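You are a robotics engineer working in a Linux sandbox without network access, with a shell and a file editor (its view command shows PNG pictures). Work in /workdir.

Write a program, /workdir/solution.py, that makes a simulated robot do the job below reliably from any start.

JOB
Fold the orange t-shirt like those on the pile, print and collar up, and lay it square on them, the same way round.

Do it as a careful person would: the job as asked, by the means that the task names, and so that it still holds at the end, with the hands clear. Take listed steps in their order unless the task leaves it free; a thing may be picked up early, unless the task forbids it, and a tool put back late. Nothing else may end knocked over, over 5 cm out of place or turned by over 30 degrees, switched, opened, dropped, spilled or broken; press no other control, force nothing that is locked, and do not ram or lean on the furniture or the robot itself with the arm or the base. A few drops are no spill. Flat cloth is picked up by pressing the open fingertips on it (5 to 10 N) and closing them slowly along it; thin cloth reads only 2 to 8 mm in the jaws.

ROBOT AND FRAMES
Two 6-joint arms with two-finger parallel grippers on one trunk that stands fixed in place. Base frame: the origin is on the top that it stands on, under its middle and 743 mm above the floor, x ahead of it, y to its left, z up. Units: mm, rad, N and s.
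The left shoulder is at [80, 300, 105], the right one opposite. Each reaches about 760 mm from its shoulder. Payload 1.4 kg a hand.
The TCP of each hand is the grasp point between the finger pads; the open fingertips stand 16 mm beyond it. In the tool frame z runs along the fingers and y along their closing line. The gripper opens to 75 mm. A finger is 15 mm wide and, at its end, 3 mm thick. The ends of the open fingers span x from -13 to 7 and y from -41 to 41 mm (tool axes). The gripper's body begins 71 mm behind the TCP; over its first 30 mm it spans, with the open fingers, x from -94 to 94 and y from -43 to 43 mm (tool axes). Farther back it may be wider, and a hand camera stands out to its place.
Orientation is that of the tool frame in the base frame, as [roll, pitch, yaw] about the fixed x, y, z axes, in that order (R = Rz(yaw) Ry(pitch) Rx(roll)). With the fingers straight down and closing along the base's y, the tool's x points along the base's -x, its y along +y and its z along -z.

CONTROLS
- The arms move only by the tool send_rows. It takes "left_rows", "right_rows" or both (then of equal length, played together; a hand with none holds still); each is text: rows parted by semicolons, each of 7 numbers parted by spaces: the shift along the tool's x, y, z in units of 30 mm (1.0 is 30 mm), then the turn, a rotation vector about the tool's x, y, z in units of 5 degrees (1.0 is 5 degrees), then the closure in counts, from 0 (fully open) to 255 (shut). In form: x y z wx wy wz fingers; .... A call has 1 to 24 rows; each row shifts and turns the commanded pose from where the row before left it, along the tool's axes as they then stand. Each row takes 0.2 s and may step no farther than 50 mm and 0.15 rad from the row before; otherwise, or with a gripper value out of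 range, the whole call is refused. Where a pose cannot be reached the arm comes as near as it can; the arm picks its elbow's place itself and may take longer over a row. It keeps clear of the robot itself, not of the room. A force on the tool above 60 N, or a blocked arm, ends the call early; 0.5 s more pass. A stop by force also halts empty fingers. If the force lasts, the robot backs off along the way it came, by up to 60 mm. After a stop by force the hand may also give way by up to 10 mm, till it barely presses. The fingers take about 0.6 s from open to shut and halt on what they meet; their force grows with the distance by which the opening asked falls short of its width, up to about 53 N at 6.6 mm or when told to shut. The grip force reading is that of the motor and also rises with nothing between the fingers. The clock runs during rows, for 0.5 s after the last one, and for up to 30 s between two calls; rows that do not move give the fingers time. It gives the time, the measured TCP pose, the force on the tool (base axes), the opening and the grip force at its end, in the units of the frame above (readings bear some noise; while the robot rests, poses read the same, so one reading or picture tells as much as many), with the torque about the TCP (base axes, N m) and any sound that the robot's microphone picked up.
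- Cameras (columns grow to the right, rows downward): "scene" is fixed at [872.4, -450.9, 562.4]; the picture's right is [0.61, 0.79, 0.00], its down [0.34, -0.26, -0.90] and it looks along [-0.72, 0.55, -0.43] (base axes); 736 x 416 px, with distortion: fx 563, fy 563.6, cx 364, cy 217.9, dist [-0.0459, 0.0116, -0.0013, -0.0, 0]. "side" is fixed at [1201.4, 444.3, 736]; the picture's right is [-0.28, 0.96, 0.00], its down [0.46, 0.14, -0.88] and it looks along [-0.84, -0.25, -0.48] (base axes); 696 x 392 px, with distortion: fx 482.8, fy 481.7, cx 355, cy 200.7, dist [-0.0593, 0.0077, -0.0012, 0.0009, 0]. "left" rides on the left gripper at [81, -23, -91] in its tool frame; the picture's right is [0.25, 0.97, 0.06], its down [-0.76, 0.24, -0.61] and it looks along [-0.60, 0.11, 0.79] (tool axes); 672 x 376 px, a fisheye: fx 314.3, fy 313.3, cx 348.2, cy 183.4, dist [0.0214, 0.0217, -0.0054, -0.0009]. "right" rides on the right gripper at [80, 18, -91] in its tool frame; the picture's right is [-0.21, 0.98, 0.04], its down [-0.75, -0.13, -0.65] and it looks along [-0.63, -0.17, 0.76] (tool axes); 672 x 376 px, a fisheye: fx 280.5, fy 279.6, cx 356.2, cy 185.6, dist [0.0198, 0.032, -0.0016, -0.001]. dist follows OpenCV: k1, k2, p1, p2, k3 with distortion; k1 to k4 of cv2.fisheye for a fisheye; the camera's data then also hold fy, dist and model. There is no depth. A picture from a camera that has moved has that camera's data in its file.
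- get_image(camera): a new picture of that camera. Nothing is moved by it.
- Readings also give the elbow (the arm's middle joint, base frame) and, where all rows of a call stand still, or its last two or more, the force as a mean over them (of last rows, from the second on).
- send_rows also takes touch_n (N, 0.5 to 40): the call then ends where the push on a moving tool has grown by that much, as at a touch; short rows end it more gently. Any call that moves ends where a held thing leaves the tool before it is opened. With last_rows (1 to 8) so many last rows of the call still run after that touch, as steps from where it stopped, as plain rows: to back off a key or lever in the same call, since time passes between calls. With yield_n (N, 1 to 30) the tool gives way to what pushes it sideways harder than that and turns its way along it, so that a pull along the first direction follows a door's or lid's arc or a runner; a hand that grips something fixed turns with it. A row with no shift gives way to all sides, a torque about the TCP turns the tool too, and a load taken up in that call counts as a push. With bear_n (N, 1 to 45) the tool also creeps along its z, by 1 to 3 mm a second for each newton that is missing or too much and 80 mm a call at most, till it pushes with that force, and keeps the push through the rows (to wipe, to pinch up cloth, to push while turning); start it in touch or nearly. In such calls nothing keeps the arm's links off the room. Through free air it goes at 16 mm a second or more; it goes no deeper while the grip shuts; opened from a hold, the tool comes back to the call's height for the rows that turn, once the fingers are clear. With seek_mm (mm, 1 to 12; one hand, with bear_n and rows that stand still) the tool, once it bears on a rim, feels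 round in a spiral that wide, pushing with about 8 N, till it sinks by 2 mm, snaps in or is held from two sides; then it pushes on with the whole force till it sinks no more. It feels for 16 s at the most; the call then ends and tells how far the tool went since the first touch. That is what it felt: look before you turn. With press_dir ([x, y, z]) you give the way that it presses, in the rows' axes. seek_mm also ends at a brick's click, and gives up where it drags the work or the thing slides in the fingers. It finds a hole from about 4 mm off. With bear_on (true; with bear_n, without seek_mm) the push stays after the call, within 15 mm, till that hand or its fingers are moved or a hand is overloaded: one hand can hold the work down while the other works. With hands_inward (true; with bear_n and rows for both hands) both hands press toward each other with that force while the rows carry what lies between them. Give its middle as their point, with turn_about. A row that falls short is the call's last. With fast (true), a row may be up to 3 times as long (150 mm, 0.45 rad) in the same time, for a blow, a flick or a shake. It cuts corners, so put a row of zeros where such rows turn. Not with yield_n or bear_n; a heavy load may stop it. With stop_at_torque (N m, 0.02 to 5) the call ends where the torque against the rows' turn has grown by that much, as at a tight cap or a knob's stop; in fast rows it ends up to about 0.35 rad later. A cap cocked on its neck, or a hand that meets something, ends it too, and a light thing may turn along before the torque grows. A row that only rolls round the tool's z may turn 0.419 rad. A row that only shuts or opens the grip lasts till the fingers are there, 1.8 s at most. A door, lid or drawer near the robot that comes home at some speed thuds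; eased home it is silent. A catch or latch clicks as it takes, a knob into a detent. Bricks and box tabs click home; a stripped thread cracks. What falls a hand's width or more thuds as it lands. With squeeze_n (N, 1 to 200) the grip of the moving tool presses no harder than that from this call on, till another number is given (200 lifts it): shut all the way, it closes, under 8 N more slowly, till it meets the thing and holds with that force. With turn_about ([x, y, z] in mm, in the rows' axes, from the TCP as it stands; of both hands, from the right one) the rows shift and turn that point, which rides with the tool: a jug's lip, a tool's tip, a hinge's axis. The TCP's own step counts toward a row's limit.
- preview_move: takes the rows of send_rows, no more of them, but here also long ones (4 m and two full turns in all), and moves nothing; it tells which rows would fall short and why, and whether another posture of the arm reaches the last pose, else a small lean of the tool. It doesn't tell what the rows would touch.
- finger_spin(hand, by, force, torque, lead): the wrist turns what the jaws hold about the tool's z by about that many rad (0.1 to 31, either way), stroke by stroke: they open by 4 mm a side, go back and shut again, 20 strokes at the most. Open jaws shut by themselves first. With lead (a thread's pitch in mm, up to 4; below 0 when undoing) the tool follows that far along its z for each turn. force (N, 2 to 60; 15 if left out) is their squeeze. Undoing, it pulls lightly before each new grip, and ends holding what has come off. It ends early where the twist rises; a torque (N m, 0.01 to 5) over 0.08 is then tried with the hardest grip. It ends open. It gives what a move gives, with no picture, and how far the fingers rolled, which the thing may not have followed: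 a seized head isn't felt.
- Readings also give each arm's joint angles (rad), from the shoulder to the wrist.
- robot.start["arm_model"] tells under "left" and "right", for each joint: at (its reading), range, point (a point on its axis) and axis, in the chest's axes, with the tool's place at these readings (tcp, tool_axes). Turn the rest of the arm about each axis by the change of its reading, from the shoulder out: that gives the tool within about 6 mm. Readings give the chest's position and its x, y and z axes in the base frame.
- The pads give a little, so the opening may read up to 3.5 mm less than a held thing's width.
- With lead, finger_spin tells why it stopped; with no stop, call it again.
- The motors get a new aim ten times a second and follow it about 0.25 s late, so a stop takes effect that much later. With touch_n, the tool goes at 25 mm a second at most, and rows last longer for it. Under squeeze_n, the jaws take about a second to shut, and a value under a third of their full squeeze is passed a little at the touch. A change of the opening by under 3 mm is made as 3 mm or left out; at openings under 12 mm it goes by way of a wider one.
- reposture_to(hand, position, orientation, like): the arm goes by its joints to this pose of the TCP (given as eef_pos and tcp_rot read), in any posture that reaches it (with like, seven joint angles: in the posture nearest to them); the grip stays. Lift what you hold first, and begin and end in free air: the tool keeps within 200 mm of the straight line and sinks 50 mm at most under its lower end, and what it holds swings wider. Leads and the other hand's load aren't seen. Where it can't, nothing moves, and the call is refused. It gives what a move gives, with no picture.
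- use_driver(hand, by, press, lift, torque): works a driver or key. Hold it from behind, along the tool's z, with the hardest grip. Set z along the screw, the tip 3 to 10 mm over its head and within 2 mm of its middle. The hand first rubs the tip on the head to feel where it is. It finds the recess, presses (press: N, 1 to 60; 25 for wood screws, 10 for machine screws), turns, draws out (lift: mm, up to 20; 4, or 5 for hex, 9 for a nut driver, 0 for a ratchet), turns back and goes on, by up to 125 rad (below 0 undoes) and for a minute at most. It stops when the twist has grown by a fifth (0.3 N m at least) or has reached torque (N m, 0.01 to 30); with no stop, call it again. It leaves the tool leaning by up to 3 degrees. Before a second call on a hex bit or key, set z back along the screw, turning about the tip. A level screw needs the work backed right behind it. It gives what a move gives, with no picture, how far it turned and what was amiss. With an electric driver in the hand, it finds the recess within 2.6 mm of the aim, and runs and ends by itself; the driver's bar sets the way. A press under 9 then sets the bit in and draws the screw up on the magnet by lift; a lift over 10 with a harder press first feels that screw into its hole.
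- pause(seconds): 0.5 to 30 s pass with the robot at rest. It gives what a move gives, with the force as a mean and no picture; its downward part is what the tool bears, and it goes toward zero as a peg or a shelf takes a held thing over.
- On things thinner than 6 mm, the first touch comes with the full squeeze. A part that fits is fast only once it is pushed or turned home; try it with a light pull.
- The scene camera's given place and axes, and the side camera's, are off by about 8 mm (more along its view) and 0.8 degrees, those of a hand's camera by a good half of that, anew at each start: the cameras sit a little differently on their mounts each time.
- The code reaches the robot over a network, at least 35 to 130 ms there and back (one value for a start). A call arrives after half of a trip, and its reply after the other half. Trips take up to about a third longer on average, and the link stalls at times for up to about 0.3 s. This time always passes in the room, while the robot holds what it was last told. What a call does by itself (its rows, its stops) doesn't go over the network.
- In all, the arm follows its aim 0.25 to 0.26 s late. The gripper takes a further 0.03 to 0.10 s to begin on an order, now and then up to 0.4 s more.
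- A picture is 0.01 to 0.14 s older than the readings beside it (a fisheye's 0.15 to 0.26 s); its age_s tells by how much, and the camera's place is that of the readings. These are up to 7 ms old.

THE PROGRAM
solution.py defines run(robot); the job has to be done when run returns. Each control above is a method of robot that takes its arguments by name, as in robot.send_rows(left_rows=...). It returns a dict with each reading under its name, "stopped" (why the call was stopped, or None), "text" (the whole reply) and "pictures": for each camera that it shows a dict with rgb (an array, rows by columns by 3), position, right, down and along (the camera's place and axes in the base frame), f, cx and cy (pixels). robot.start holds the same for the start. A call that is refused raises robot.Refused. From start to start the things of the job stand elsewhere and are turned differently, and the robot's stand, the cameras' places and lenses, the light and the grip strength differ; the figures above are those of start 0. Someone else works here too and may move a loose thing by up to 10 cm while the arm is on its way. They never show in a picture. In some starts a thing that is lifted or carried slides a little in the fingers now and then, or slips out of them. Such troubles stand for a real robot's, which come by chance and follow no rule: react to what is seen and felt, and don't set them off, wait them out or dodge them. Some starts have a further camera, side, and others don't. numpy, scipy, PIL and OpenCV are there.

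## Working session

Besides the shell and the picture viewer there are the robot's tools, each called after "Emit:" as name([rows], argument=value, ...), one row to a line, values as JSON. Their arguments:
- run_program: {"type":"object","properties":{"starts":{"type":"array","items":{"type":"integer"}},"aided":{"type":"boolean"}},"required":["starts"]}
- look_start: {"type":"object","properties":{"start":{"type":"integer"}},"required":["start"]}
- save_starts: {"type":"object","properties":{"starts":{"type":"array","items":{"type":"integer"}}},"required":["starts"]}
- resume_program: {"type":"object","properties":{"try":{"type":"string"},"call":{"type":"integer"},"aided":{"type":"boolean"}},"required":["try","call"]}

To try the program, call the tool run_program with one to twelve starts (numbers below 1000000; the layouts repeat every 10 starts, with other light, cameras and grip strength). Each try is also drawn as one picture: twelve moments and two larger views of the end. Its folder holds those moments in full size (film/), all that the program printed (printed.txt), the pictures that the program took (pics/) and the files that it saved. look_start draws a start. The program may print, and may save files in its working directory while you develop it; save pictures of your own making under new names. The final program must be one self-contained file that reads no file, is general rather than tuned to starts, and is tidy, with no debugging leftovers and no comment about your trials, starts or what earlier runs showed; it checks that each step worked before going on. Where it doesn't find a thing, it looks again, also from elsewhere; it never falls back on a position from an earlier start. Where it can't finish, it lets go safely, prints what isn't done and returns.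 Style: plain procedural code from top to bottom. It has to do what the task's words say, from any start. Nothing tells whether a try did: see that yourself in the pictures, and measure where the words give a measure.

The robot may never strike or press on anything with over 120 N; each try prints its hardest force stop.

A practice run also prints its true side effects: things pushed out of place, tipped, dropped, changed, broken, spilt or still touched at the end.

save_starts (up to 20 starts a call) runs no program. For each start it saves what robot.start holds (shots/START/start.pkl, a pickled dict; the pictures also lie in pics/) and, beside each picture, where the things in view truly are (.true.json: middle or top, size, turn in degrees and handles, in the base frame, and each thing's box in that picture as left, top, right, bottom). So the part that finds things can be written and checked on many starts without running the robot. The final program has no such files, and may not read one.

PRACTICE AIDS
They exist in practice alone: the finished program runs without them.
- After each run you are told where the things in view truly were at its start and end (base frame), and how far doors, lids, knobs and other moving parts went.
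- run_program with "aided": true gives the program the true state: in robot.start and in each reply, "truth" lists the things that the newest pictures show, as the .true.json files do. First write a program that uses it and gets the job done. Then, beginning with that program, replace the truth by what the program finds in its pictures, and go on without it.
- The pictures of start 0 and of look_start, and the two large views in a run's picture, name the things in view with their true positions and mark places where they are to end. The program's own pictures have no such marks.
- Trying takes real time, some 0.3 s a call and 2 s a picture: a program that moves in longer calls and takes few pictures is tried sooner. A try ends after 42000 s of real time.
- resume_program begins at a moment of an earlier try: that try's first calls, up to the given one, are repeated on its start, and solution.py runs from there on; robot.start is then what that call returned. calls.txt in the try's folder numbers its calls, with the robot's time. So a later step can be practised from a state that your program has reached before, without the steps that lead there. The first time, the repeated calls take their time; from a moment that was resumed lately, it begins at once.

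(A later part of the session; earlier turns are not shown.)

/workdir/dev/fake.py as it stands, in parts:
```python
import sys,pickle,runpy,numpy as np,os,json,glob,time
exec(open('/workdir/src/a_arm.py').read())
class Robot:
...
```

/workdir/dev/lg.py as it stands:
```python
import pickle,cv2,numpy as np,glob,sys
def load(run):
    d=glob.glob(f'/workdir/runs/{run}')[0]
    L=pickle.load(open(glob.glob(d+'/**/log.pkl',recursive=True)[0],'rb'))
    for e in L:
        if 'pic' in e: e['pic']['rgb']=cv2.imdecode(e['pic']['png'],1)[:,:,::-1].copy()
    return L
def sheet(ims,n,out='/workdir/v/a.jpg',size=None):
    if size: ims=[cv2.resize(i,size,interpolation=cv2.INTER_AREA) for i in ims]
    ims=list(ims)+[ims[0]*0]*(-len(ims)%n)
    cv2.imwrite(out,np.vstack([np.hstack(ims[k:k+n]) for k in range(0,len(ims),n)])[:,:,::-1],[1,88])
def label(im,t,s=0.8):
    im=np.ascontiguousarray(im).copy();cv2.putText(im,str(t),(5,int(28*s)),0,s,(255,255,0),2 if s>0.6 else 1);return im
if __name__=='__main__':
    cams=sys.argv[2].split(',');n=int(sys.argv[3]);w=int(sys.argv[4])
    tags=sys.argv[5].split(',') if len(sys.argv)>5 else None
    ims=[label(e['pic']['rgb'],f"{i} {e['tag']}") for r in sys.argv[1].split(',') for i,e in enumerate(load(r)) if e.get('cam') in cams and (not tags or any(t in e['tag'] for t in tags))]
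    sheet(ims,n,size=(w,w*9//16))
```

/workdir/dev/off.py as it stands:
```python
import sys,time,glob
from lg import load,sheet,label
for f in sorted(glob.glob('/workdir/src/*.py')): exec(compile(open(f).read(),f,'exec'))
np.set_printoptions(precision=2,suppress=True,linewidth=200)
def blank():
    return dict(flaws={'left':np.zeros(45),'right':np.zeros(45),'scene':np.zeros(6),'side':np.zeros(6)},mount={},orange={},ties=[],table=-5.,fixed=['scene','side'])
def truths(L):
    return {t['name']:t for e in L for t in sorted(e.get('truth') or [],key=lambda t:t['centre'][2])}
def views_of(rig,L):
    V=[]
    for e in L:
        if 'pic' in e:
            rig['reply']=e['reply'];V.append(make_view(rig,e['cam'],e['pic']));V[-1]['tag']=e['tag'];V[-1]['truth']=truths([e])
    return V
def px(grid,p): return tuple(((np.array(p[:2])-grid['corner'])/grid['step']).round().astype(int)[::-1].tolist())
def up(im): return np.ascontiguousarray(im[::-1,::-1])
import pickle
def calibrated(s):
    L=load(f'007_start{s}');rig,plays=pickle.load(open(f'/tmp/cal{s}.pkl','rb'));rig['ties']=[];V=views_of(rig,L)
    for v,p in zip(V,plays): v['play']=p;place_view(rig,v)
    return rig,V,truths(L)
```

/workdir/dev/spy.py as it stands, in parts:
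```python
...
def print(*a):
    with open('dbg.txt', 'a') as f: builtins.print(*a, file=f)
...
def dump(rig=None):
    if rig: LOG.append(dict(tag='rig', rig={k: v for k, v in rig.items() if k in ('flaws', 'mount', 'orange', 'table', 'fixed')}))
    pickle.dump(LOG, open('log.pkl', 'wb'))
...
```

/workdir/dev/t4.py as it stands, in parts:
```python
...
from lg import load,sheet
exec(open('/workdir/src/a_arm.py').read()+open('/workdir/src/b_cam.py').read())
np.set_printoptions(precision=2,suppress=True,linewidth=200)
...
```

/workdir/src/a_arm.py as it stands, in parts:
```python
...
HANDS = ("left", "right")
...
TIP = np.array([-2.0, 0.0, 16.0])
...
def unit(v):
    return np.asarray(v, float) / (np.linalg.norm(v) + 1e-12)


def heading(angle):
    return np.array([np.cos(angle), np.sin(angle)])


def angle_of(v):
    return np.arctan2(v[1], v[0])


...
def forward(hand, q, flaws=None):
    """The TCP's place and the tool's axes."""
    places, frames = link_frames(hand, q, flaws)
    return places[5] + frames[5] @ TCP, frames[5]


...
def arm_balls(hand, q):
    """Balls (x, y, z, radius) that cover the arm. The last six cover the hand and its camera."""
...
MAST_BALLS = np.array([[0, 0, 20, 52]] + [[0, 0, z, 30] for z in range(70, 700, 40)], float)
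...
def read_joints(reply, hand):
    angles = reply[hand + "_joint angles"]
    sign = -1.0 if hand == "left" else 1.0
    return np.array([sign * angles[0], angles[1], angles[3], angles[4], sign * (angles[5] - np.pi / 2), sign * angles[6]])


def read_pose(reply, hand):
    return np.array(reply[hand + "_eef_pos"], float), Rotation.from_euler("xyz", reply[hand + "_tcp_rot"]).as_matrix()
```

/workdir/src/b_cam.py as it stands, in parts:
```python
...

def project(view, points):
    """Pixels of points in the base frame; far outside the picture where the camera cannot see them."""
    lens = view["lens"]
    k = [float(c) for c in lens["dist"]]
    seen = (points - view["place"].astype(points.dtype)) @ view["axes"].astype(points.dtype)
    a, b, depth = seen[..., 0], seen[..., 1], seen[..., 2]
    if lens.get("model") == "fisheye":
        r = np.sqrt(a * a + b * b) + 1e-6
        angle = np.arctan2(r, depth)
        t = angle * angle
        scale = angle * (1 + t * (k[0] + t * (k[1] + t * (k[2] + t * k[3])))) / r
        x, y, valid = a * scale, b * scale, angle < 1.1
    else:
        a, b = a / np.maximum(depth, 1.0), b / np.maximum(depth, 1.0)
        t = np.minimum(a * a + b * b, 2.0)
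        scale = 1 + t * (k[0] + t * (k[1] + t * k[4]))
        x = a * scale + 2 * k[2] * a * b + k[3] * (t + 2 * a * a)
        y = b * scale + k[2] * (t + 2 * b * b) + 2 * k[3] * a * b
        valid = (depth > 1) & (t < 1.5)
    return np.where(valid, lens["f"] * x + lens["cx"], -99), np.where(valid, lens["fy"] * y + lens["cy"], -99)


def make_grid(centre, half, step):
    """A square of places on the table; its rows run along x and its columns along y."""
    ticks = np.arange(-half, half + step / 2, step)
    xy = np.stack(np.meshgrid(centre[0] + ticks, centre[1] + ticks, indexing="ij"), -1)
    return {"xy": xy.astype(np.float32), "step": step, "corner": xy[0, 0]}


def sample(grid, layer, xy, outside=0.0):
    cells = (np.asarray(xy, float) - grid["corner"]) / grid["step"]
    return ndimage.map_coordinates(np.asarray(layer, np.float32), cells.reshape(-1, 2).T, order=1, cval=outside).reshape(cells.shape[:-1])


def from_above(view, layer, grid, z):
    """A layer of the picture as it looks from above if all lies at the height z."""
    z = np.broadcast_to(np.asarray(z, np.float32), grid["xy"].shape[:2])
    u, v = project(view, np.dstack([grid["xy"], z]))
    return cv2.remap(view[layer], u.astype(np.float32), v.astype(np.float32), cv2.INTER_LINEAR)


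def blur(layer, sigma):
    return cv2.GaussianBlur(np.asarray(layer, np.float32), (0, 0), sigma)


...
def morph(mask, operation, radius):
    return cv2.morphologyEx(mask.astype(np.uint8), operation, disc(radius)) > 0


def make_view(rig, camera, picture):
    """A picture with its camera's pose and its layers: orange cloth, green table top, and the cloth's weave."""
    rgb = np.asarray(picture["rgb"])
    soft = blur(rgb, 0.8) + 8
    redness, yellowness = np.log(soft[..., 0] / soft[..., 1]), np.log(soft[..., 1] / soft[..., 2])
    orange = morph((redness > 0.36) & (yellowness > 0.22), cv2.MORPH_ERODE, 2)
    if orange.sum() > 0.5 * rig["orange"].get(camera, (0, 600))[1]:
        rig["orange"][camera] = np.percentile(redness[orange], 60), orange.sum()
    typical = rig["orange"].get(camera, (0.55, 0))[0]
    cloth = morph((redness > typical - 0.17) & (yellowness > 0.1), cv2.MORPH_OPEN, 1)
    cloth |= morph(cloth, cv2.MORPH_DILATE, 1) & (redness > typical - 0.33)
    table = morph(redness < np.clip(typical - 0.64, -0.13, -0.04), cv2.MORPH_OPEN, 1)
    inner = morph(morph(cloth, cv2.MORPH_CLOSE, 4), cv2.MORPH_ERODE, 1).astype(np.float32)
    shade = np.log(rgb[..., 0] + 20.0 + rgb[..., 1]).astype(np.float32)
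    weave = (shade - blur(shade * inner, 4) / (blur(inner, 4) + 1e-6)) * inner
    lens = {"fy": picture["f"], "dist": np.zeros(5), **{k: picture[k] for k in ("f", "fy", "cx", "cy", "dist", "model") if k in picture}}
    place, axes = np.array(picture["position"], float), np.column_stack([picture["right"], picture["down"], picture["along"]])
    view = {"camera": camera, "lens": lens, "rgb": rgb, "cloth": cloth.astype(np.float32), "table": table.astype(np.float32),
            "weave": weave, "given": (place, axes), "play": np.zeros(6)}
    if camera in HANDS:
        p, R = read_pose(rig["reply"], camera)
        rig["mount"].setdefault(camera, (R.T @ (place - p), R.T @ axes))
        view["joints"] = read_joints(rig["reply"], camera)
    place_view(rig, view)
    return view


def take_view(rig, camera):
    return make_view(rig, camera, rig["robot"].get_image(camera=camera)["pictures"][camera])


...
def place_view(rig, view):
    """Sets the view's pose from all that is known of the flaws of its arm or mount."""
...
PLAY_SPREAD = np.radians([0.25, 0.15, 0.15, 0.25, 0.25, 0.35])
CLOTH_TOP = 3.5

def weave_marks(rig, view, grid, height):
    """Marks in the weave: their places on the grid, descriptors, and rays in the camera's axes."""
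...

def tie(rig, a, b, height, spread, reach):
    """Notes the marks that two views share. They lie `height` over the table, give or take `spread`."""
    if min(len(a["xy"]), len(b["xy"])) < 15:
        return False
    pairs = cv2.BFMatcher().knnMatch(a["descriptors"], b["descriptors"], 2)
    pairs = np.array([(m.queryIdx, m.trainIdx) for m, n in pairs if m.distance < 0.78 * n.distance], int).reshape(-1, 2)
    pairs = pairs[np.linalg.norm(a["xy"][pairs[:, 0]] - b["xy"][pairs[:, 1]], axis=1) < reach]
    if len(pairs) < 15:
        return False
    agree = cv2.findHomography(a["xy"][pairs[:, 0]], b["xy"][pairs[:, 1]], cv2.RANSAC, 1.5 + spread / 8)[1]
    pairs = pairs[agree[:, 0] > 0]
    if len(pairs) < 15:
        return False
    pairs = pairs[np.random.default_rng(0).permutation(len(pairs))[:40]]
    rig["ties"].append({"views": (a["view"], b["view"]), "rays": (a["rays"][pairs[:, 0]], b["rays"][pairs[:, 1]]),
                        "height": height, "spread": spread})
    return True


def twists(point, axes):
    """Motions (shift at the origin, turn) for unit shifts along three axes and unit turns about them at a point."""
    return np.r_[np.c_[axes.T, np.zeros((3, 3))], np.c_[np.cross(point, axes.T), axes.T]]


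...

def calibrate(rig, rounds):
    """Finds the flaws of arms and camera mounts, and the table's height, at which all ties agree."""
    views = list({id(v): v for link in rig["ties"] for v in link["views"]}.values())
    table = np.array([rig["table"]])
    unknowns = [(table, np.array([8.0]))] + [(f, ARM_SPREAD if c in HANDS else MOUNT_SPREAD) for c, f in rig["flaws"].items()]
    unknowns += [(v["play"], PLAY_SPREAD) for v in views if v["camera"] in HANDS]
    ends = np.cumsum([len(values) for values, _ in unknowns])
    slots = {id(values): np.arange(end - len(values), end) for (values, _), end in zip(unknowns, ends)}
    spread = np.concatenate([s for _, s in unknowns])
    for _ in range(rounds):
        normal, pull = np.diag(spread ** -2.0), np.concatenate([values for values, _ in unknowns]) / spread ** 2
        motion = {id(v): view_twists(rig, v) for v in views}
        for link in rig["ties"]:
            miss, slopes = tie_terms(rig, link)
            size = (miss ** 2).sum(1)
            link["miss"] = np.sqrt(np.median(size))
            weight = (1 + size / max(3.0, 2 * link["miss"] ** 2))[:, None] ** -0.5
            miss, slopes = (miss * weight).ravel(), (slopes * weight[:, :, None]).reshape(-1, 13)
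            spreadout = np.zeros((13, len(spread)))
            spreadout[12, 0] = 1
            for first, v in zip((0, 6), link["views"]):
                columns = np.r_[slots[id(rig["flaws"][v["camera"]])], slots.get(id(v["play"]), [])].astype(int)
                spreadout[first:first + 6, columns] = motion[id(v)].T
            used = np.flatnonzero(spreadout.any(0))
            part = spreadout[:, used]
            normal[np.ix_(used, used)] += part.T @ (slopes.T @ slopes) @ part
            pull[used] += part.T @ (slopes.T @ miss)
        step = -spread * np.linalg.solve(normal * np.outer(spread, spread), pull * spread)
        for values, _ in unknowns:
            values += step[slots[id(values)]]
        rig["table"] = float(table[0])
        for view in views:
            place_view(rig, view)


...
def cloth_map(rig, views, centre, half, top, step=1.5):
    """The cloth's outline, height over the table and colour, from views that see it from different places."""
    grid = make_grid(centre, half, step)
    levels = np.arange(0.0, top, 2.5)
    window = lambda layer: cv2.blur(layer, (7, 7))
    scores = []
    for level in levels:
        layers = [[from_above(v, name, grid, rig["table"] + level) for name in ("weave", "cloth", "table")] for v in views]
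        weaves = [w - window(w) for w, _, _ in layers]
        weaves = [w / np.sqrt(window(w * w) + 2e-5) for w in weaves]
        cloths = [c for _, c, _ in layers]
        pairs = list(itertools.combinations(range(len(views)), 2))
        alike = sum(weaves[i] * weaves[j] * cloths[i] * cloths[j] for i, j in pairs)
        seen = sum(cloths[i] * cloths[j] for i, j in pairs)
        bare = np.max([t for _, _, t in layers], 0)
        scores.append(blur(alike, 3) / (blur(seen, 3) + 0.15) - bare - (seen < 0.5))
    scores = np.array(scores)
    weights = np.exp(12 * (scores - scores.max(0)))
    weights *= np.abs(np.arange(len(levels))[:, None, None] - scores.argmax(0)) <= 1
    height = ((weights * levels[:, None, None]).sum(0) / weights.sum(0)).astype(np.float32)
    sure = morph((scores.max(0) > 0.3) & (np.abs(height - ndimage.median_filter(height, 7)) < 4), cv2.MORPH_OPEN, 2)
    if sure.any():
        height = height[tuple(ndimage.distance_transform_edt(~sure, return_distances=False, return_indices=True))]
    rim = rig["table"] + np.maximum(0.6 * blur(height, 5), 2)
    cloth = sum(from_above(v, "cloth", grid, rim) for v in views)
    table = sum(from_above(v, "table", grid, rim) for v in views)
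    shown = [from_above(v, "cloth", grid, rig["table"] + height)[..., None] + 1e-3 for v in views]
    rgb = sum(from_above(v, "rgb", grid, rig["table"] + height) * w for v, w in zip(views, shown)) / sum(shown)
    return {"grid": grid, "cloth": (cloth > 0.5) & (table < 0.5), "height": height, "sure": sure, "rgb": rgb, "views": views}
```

View /workdir/v/a.jpg

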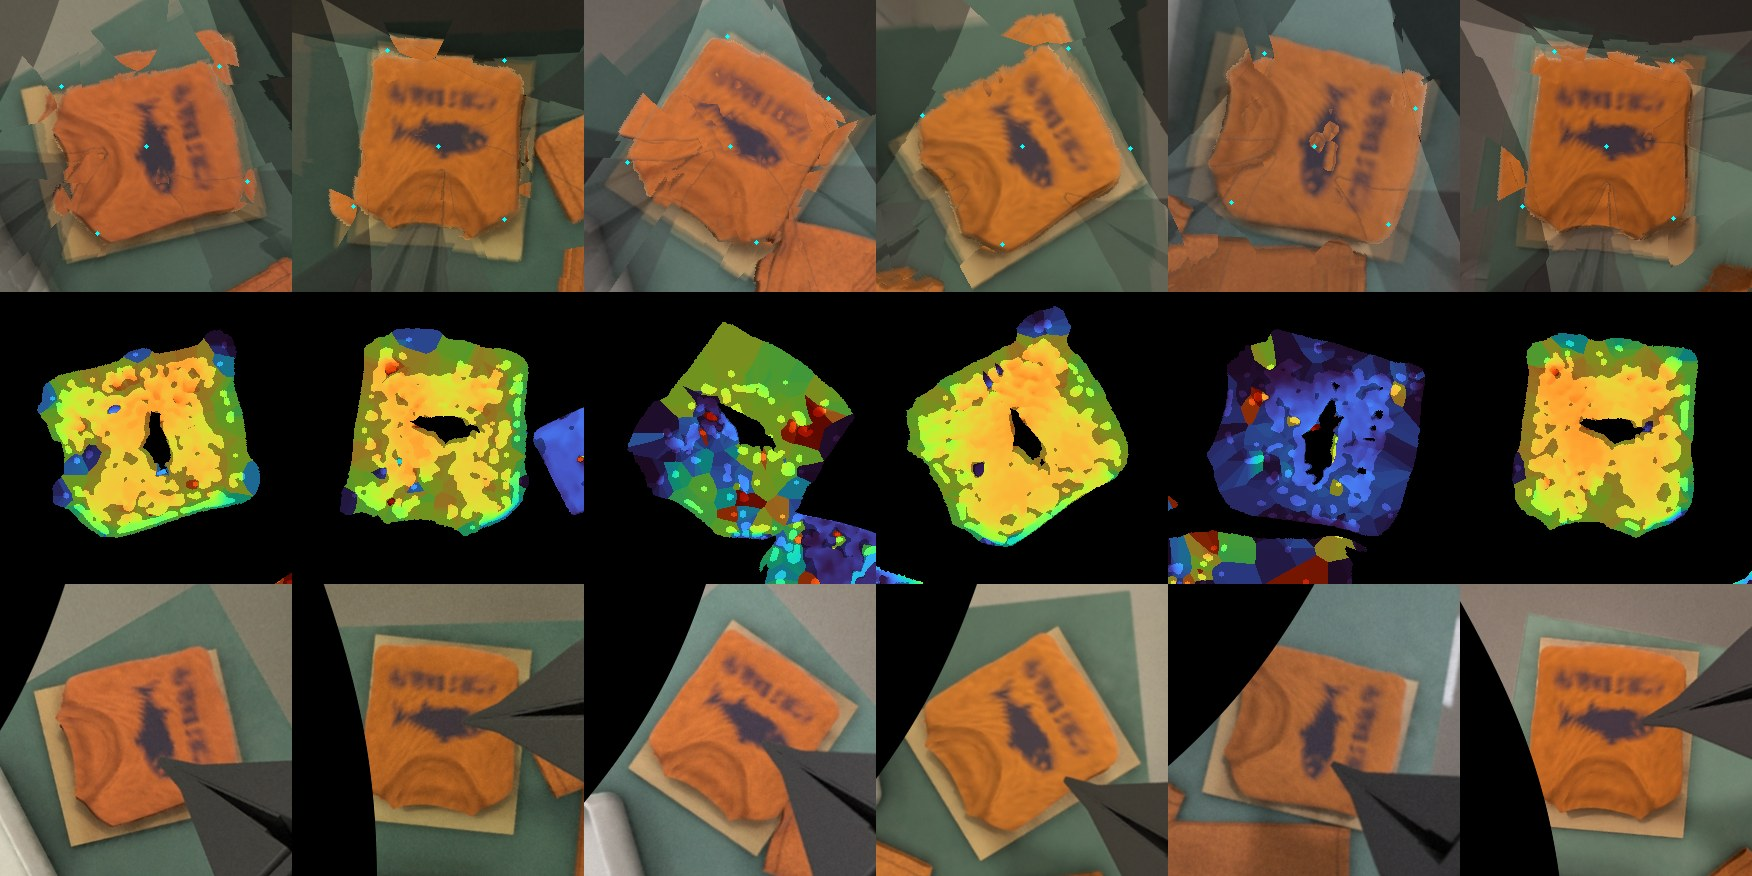

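```bash
cd /workdir && python3 - <<'EOF'
import re
s=open('src/b_cam.py').read()
a=s.index('def make_view');b=s.index('def take_view')
s=s[:a]+'''def hidden_part(view, joints):
    """The pixels that the robot itself may cover."""
    hidden = (view["rgb"].max(2) < 12).astype(np.uint8)
    balls = [MAST_BALLS] + [arm_balls(hand, q)[:-8 if hand == view["camera"] else None] for hand, q in joints.items()]
    for ball in np.vstack(balls):
        ray = unit(ball[:3] - view["place"])
        across = unit(np.cross(ray, view["axes"][:, 1]))
        rim = ball[:3] + (ball[3] + 12) * heading(np.arange(12) * np.pi / 6).T @ [across, np.cross(ray, across)]
        pixels = np.column_stack(project(view, rim))
        pixels = pixels[pixels[:, 0] != -99]
        if len(pixels) > 2:
            cv2.fillConvexPoly(hidden, cv2.convexHull(pixels.astype(np.int32)), 1)
    if view["camera"] in HANDS:
        p, R = forward(view["camera"], joints[view["camera"]])
        given = {"lens": view["lens"], "place": view["given"][0], "axes": view["given"][1]}
        cv2.fillPoly(hidden, [np.column_stack(project(given, p + SHUT_FINGERS @ R.T)).astype(np.int32)], 1)
    return morph(hidden, cv2.MORPH_DILATE, 4)


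def make_view(rig, camera, picture):
    """A picture with its camera's pose and its layers: orange cloth, what is seen not to be cloth, and the cloth's weave."""
    rgb = np.asarray(picture["rgb"])
    lens = {"fy": picture["f"], "dist": np.zeros(5), **{k: picture[k] for k in ("f", "fy", "cx", "cy", "dist", "model") if k in picture}}
    place, axes = np.array(picture["position"], float), np.column_stack([picture["right"], picture["down"], picture["along"]])
    view = {"camera": camera, "lens": lens, "rgb": rgb, "given": (place, axes), "play": np.zeros(6)}
    joints = {hand: read_joints(rig["reply"], hand) for hand in HANDS}
    if camera in HANDS:
        p, R = read_pose(rig["reply"], camera)
        rig["mount"].setdefault(camera, (R.T @ (place - p), R.T @ axes))
        view["joints"] = joints[camera]
    place_view(rig, view)
    redness, yellowness, _ = tones(rgb)
    orange = morph((redness > 0.34) & (yellowness > 0.18), cv2.MORPH_ERODE, 3)
    if orange.sum() > rig["orange"].get(camera, (0, 300))[1]:
        rig["orange"][camera] = np.percentile(redness[orange], 60), orange.sum()
    typical = rig["orange"].get(camera, (0.55, 0))[0]
    cloth = morph((redness > typical - 0.15) & (yellowness > 0.1), cv2.MORPH_OPEN, 1)
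    cloth |= morph(cloth, cv2.MORPH_DILATE, 1) & (redness > typical - 0.33)
    hidden = hidden_part(view, joints)
    whole = cloth | ndimage.binary_fill_holes(morph(cloth, cv2.MORPH_CLOSE, 3)) & ~hidden
    inner = morph(whole, cv2.MORPH_ERODE, 1).astype(np.float32)
    shade = np.log(rgb[..., 0] + 20.0 + rgb[..., 1]).astype(np.float32)
    view["weave"] = (shade - blur(shade * inner, 4) / (blur(inner, 4) + 1e-6)) * inner
    view["ink"] = np.clip((typical - redness - 0.1) / 0.4, 0, 1).astype(np.float32) * morph(whole, cv2.MORPH_ERODE, 3)
    view["cloth"], view["bare"] = whole.astype(np.float32), (~whole & ~hidden).astype(np.float32)
    return view


'''+s[b:]
s=s.replace('''def hidden_part(''','''def tones(rgb):
    """How red, how yellow and how bright each pixel is."""
    soft = np.log(blur(rgb, 0.8) + 8)
    return soft[..., 0] - soft[..., 1], soft[..., 1] - soft[..., 2], soft[..., 1]


def hidden_part(''')
s=s.replace('''def project(view''','''FINGER_SIDE = np.array([[0, 6, 22], [8, 24, -24], [14, 46, -52], [20, 64, -70], [40, 64, -82]], float)
SHUT_FINGERS = np.r_[FINGER_SIDE, FINGER_SIDE[::-1] * [1, -1, 1]]


def project(view''',1)
s=s.replace("angle < 1.1","angle < 1.35")
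s=s.replace("CLOTH_TOP = 3.5","CLOTH_TOP = 7.0")
a=s.index('def tie(rig');b=s.index('def twists')
s=s[:a]+'''def tie(a, b, height, spread, reach):
    """The marks that two views share, if any. They lie `height` over the table, give or take `spread`."""
    if min(len(a["xy"]), len(b["xy"])) < 12:
        return []
    pairs = cv2.BFMatcher().knnMatch(a["descriptors"], b["descriptors"], 2)
    pairs = np.array([(m.queryIdx, m.trainIdx) for m, n in pairs if m.distance < 0.78 * n.distance], int).reshape(-1, 2)
    pairs = pairs[np.linalg.norm(a["xy"][pairs[:, 0]] - b["xy"][pairs[:, 1]], axis=1) < reach]
    if len(pairs) < 12:
        return []
    agree = cv2.findHomography(a["xy"][pairs[:, 0]], b["xy"][pairs[:, 1]], cv2.RANSAC, 1.5 + spread / 8)[1]
    pairs = pairs[agree[:, 0] > 0]
    if len(pairs) < 12:
        return []
    pairs = pairs[np.random.default_rng(0).permutation(len(pairs))[:40]]
    return [{"views": (a["view"], b["view"]), "rays": (a["rays"][pairs[:, 0]], b["rays"][pairs[:, 1]]), "height": height, "spread": spread}]


'''+s[b:]
s=s.replace('''def calibrate(rig, rounds):
    """Finds the flaws of arms and camera mounts, and the table's height, at which all ties agree."""
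    views = list({id(v): v for link in rig["ties"] for v in link["views"]}.values())''','''def calibrate(rig, ties, play_only=False):
    """Finds the play of the joints, the flaws of arms and camera mounts, and the table's height, at which all ties agree."""
    views = list({id(v): v for link in ties for v in link["views"]}.values())''')
s=s.replace('''    for _ in range(rounds):
        normal''','''    free = np.arange(len(spread)) >= (ends[len(rig["flaws"])] if play_only else 0)
    for _ in range(6):
        normal''').replace('''for link in rig["ties"]:
            miss''','''for link in ties:
            miss''')
s=s.replace('''        step = -spread * np.linalg.solve(normal * np.outer(spread, spread), pull * spread)
''','''        step = np.zeros(len(spread))
        step[free] = -spread[free] * np.linalg.solve((normal * np.outer(spread, spread))[np.ix_(free, free)], (pull * spread)[free])
''')
s=s.replace('("weave", "cloth", "table")','("weave", "cloth", "bare")')
s=s.replace('''    table = sum(from_above(v, "table", grid, rim) for v in views)''','''    bare = sum(from_above(v, "bare", grid, rim) for v in views)''').replace('(cloth > 0.5) & (table < 0.5)','cloth > 0.5 + 1.5 * bare')
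s=s.replace("bare = np.max([t for _, _, t in layers], 0)","bare = np.mean([b for _, _, b in layers], 0)")
open('src/b_cam.py','w').write(s)
EOF
cd dev && cat > t8.py <<'EOF'
from off import *
ims=[]
for s in (10,13,17,19):
    L=load(f'007_start{s}');rig=blank();V=views_of(rig,L)
    for i in (0,5,11,24):
        v=V[i];im=v['rgb'].astype('f4');im[(v['bare']+v['cloth'])<.5]+=[0,0,90];im[v['cloth']>.5]+=[0,40,0];im+=v['ink'][...,None]*150
        ims.append(np.clip(im,0,255).astype('u1'))
sheet(ims,4,size=(440,247))
EOF
python3 t8.py
```

```text
(no output)
```

View /workdir/v/a.jpg

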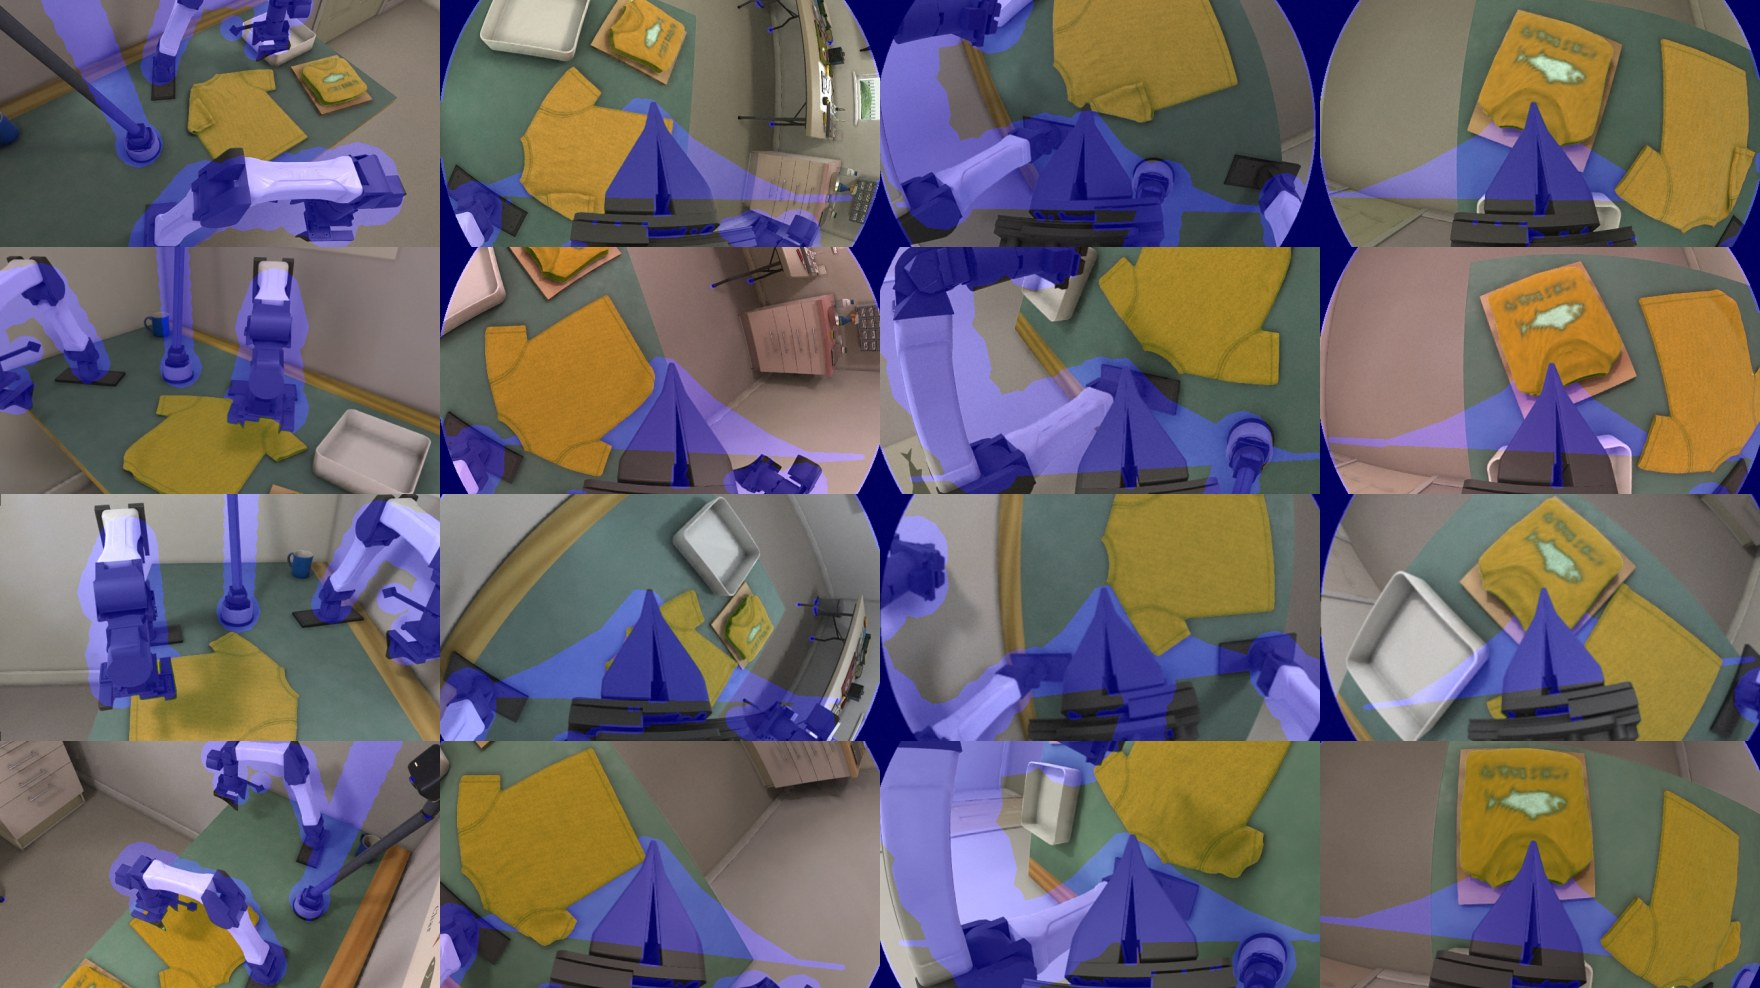

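```bash
cd /workdir && python3 - <<'EOF'
s=open('src/b_cam.py').read()
a=s.index('FINGER_SIDE =');b=s.index('def project')
s=s[:a]+'''# The shut fingers in a hand camera's picture: along and across them from their tips, in focal lengths.
FINGER_SIDE = np.array([[-0.04, 0.03], [0.42, 0.34], [0.5, 0.36], [0.5, 0.5], [1.2, 0.5]])
SHUT_FINGERS = np.r_[FINGER_SIDE, FINGER_SIDE[::-1] * [1, -1]]


'''+s[b:]
s=s.replace('''        cv2.fillPoly(hidden, [np.column_stack(project(given, p + SHUT_FINGERS @ R.T)).astype(np.int32)], 1)
''','''        tips, root = np.column_stack(project(given, p + np.array([TIP, [0, 0, -70]]) @ R.T))
        along = unit(root - tips) * view["lens"]["f"]
        cv2.fillPoly(hidden, [(tips + SHUT_FINGERS @ [along, left_of(along)]).astype(np.int32)], 1)
''')
open('src/b_cam.py','w').write(s)
s=open('src/a_arm.py').read()
s=s.replace('''def angle_of(v):''','''def left_of(v):
    return np.array([-v[1], v[0]])


def angle_of(v):''')
open('src/a_arm.py','w').write(s)
EOF
cd dev && cat > t5.py <<'EOF'
from off import *
import pickle
acc=[]
for s in (10,11,12,13,14,15,17,18,19):
    L=load(f'007_start{s}');T=truths(L);sh=T['orange club t-shirt'];rig=blank();V=views_of(rig,L)
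    g=make_grid(sh['centre'],200,1.4);ties=[]
    M=[weave_marks(rig,v,g,CLOTH_TOP) for v in V if v['tag']=='cal' or v['camera'] not in HANDS]
    best=np.argsort([-len(m['xy']) for m in M])[:3]
    for i in range(len(M)):
        for j in {*best,i-1}:
            if j>=0 and j!=i and not (i in best and j>i): ties+=tie(M[i],M[j],CLOTH_TOP,1.5,110)
    calibrate(rig,ties)
    for v in V: place_view(rig,v)
    print(s,len(ties),'table %.1f'%rig['table'],T['shirt board']['foot_top_z'][0],'max miss %.2f'%max(l['miss'] for l in ties))
    pickle.dump(({k:v for k,v in rig.items() if k!='ties'},[v['play'] for v in V]),open(f'/tmp/cal{s}.pkl','wb'))
    if s in (11,14,18):
        m=cloth_map(rig,[V[i] for i in (10,11,16,17,18,23)],sh['centre'],290,30)
        c=np.array(sh['own_corners'])[:,:2];o=(c[0]+c[1])/2;v=unit(np.array(sh['neck'][:2])-o)
        G=make_grid([200,0],260,1)['xy']
        im=np.dstack([sample(m['grid'],m['rgb'][...,k]*(.5+.5*m['cloth']),o+G@[v,left_of(v)]) for k in range(3)]).astype('u1')
        im[10::50]=im[10::50]//2+100;im[:,10::50]=im[:,10::50]//2+100
        acc.append(up(im))
        k=max(cv2.findContours((sample(m['grid'],m['cloth'],o+G@[v,left_of(v)])>.5).astype('u1'),0,1)[0],key=len)
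        print((cv2.approxPolyDP(k,3,True)[:,0]-[260,60]).tolist())
sheet(acc,3)
# mast
for s,pix in ((10,(0,18)),(19,(415,62))):
    rig,V,T=calibrated(s);v=V[0];H,W=v['rgb'].shape[:2]
    r=least_squares(lambda p:np.ravel(project(v,np.array([p[0],0,p[1]])))-np.array(pix)*W/440,[0.,300]);print(r.x,r.fun)
EOF
python3 t5.py
```

```text
10 49 table -1.0 -3.0 max miss 0.95
11 51 table -5.4 -6.0 max miss 0.76
[[-153, 1], [-154, 222], [-160, 228], [-186, 216], [-195, 221], [-239, 289], [-241, 298], [-231, 309], [-170, 345], [-64, 389], [-53, 399], [-35, 390], [-2, 385], [48, 398], [57, 389], [142, 355], [236, 304], [235, 288], [218, 269], [188, 218], [183, 216], [155, 228], [147, 223], [148, 3], [132, -2], [28, -5], [-141, -3]]
12 54 table -5.9 -9.0 max miss 0.82
13 34 table -5.4 -10.0 max miss 0.84
14 54 table -2.2 -3.0 max miss 0.56
[[-147, 5], [-149, 228], [-156, 232], [-177, 221], [-189, 224], [-235, 296], [-234, 304], [-225, 314], [-158, 353], [-60, 393], [-47, 403], [-20, 393], [16, 391], [53, 404], [69, 392], [168, 351], [241, 307], [245, 299], [193, 220], [163, 231], [156, 227], [156, 12], [152, 2], [-138, 1]]
15 52 table -7.5 -6.0 max miss 0.66
17 38 table -10.3 -9.0 max miss 1.11
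18 51 table -4.2 -8.0 max miss 0.88
[[-153, 2], [-153, 223], [-162, 228], [-192, 218], [-242, 296], [-233, 310], [-151, 355], [-62, 390], [-54, 399], [-25, 389], [-3, 387], [48, 399], [64, 388], [164, 346], [234, 303], [236, 292], [189, 218], [182, 216], [158, 227], [150, 225], [147, 1], [-68, -2]]
19 53 table -8.5 -9.0 max miss 0.68
[-142.8   494.78] [ 0. -0.]
[-122.92  565.59] [-0.  0.]
```

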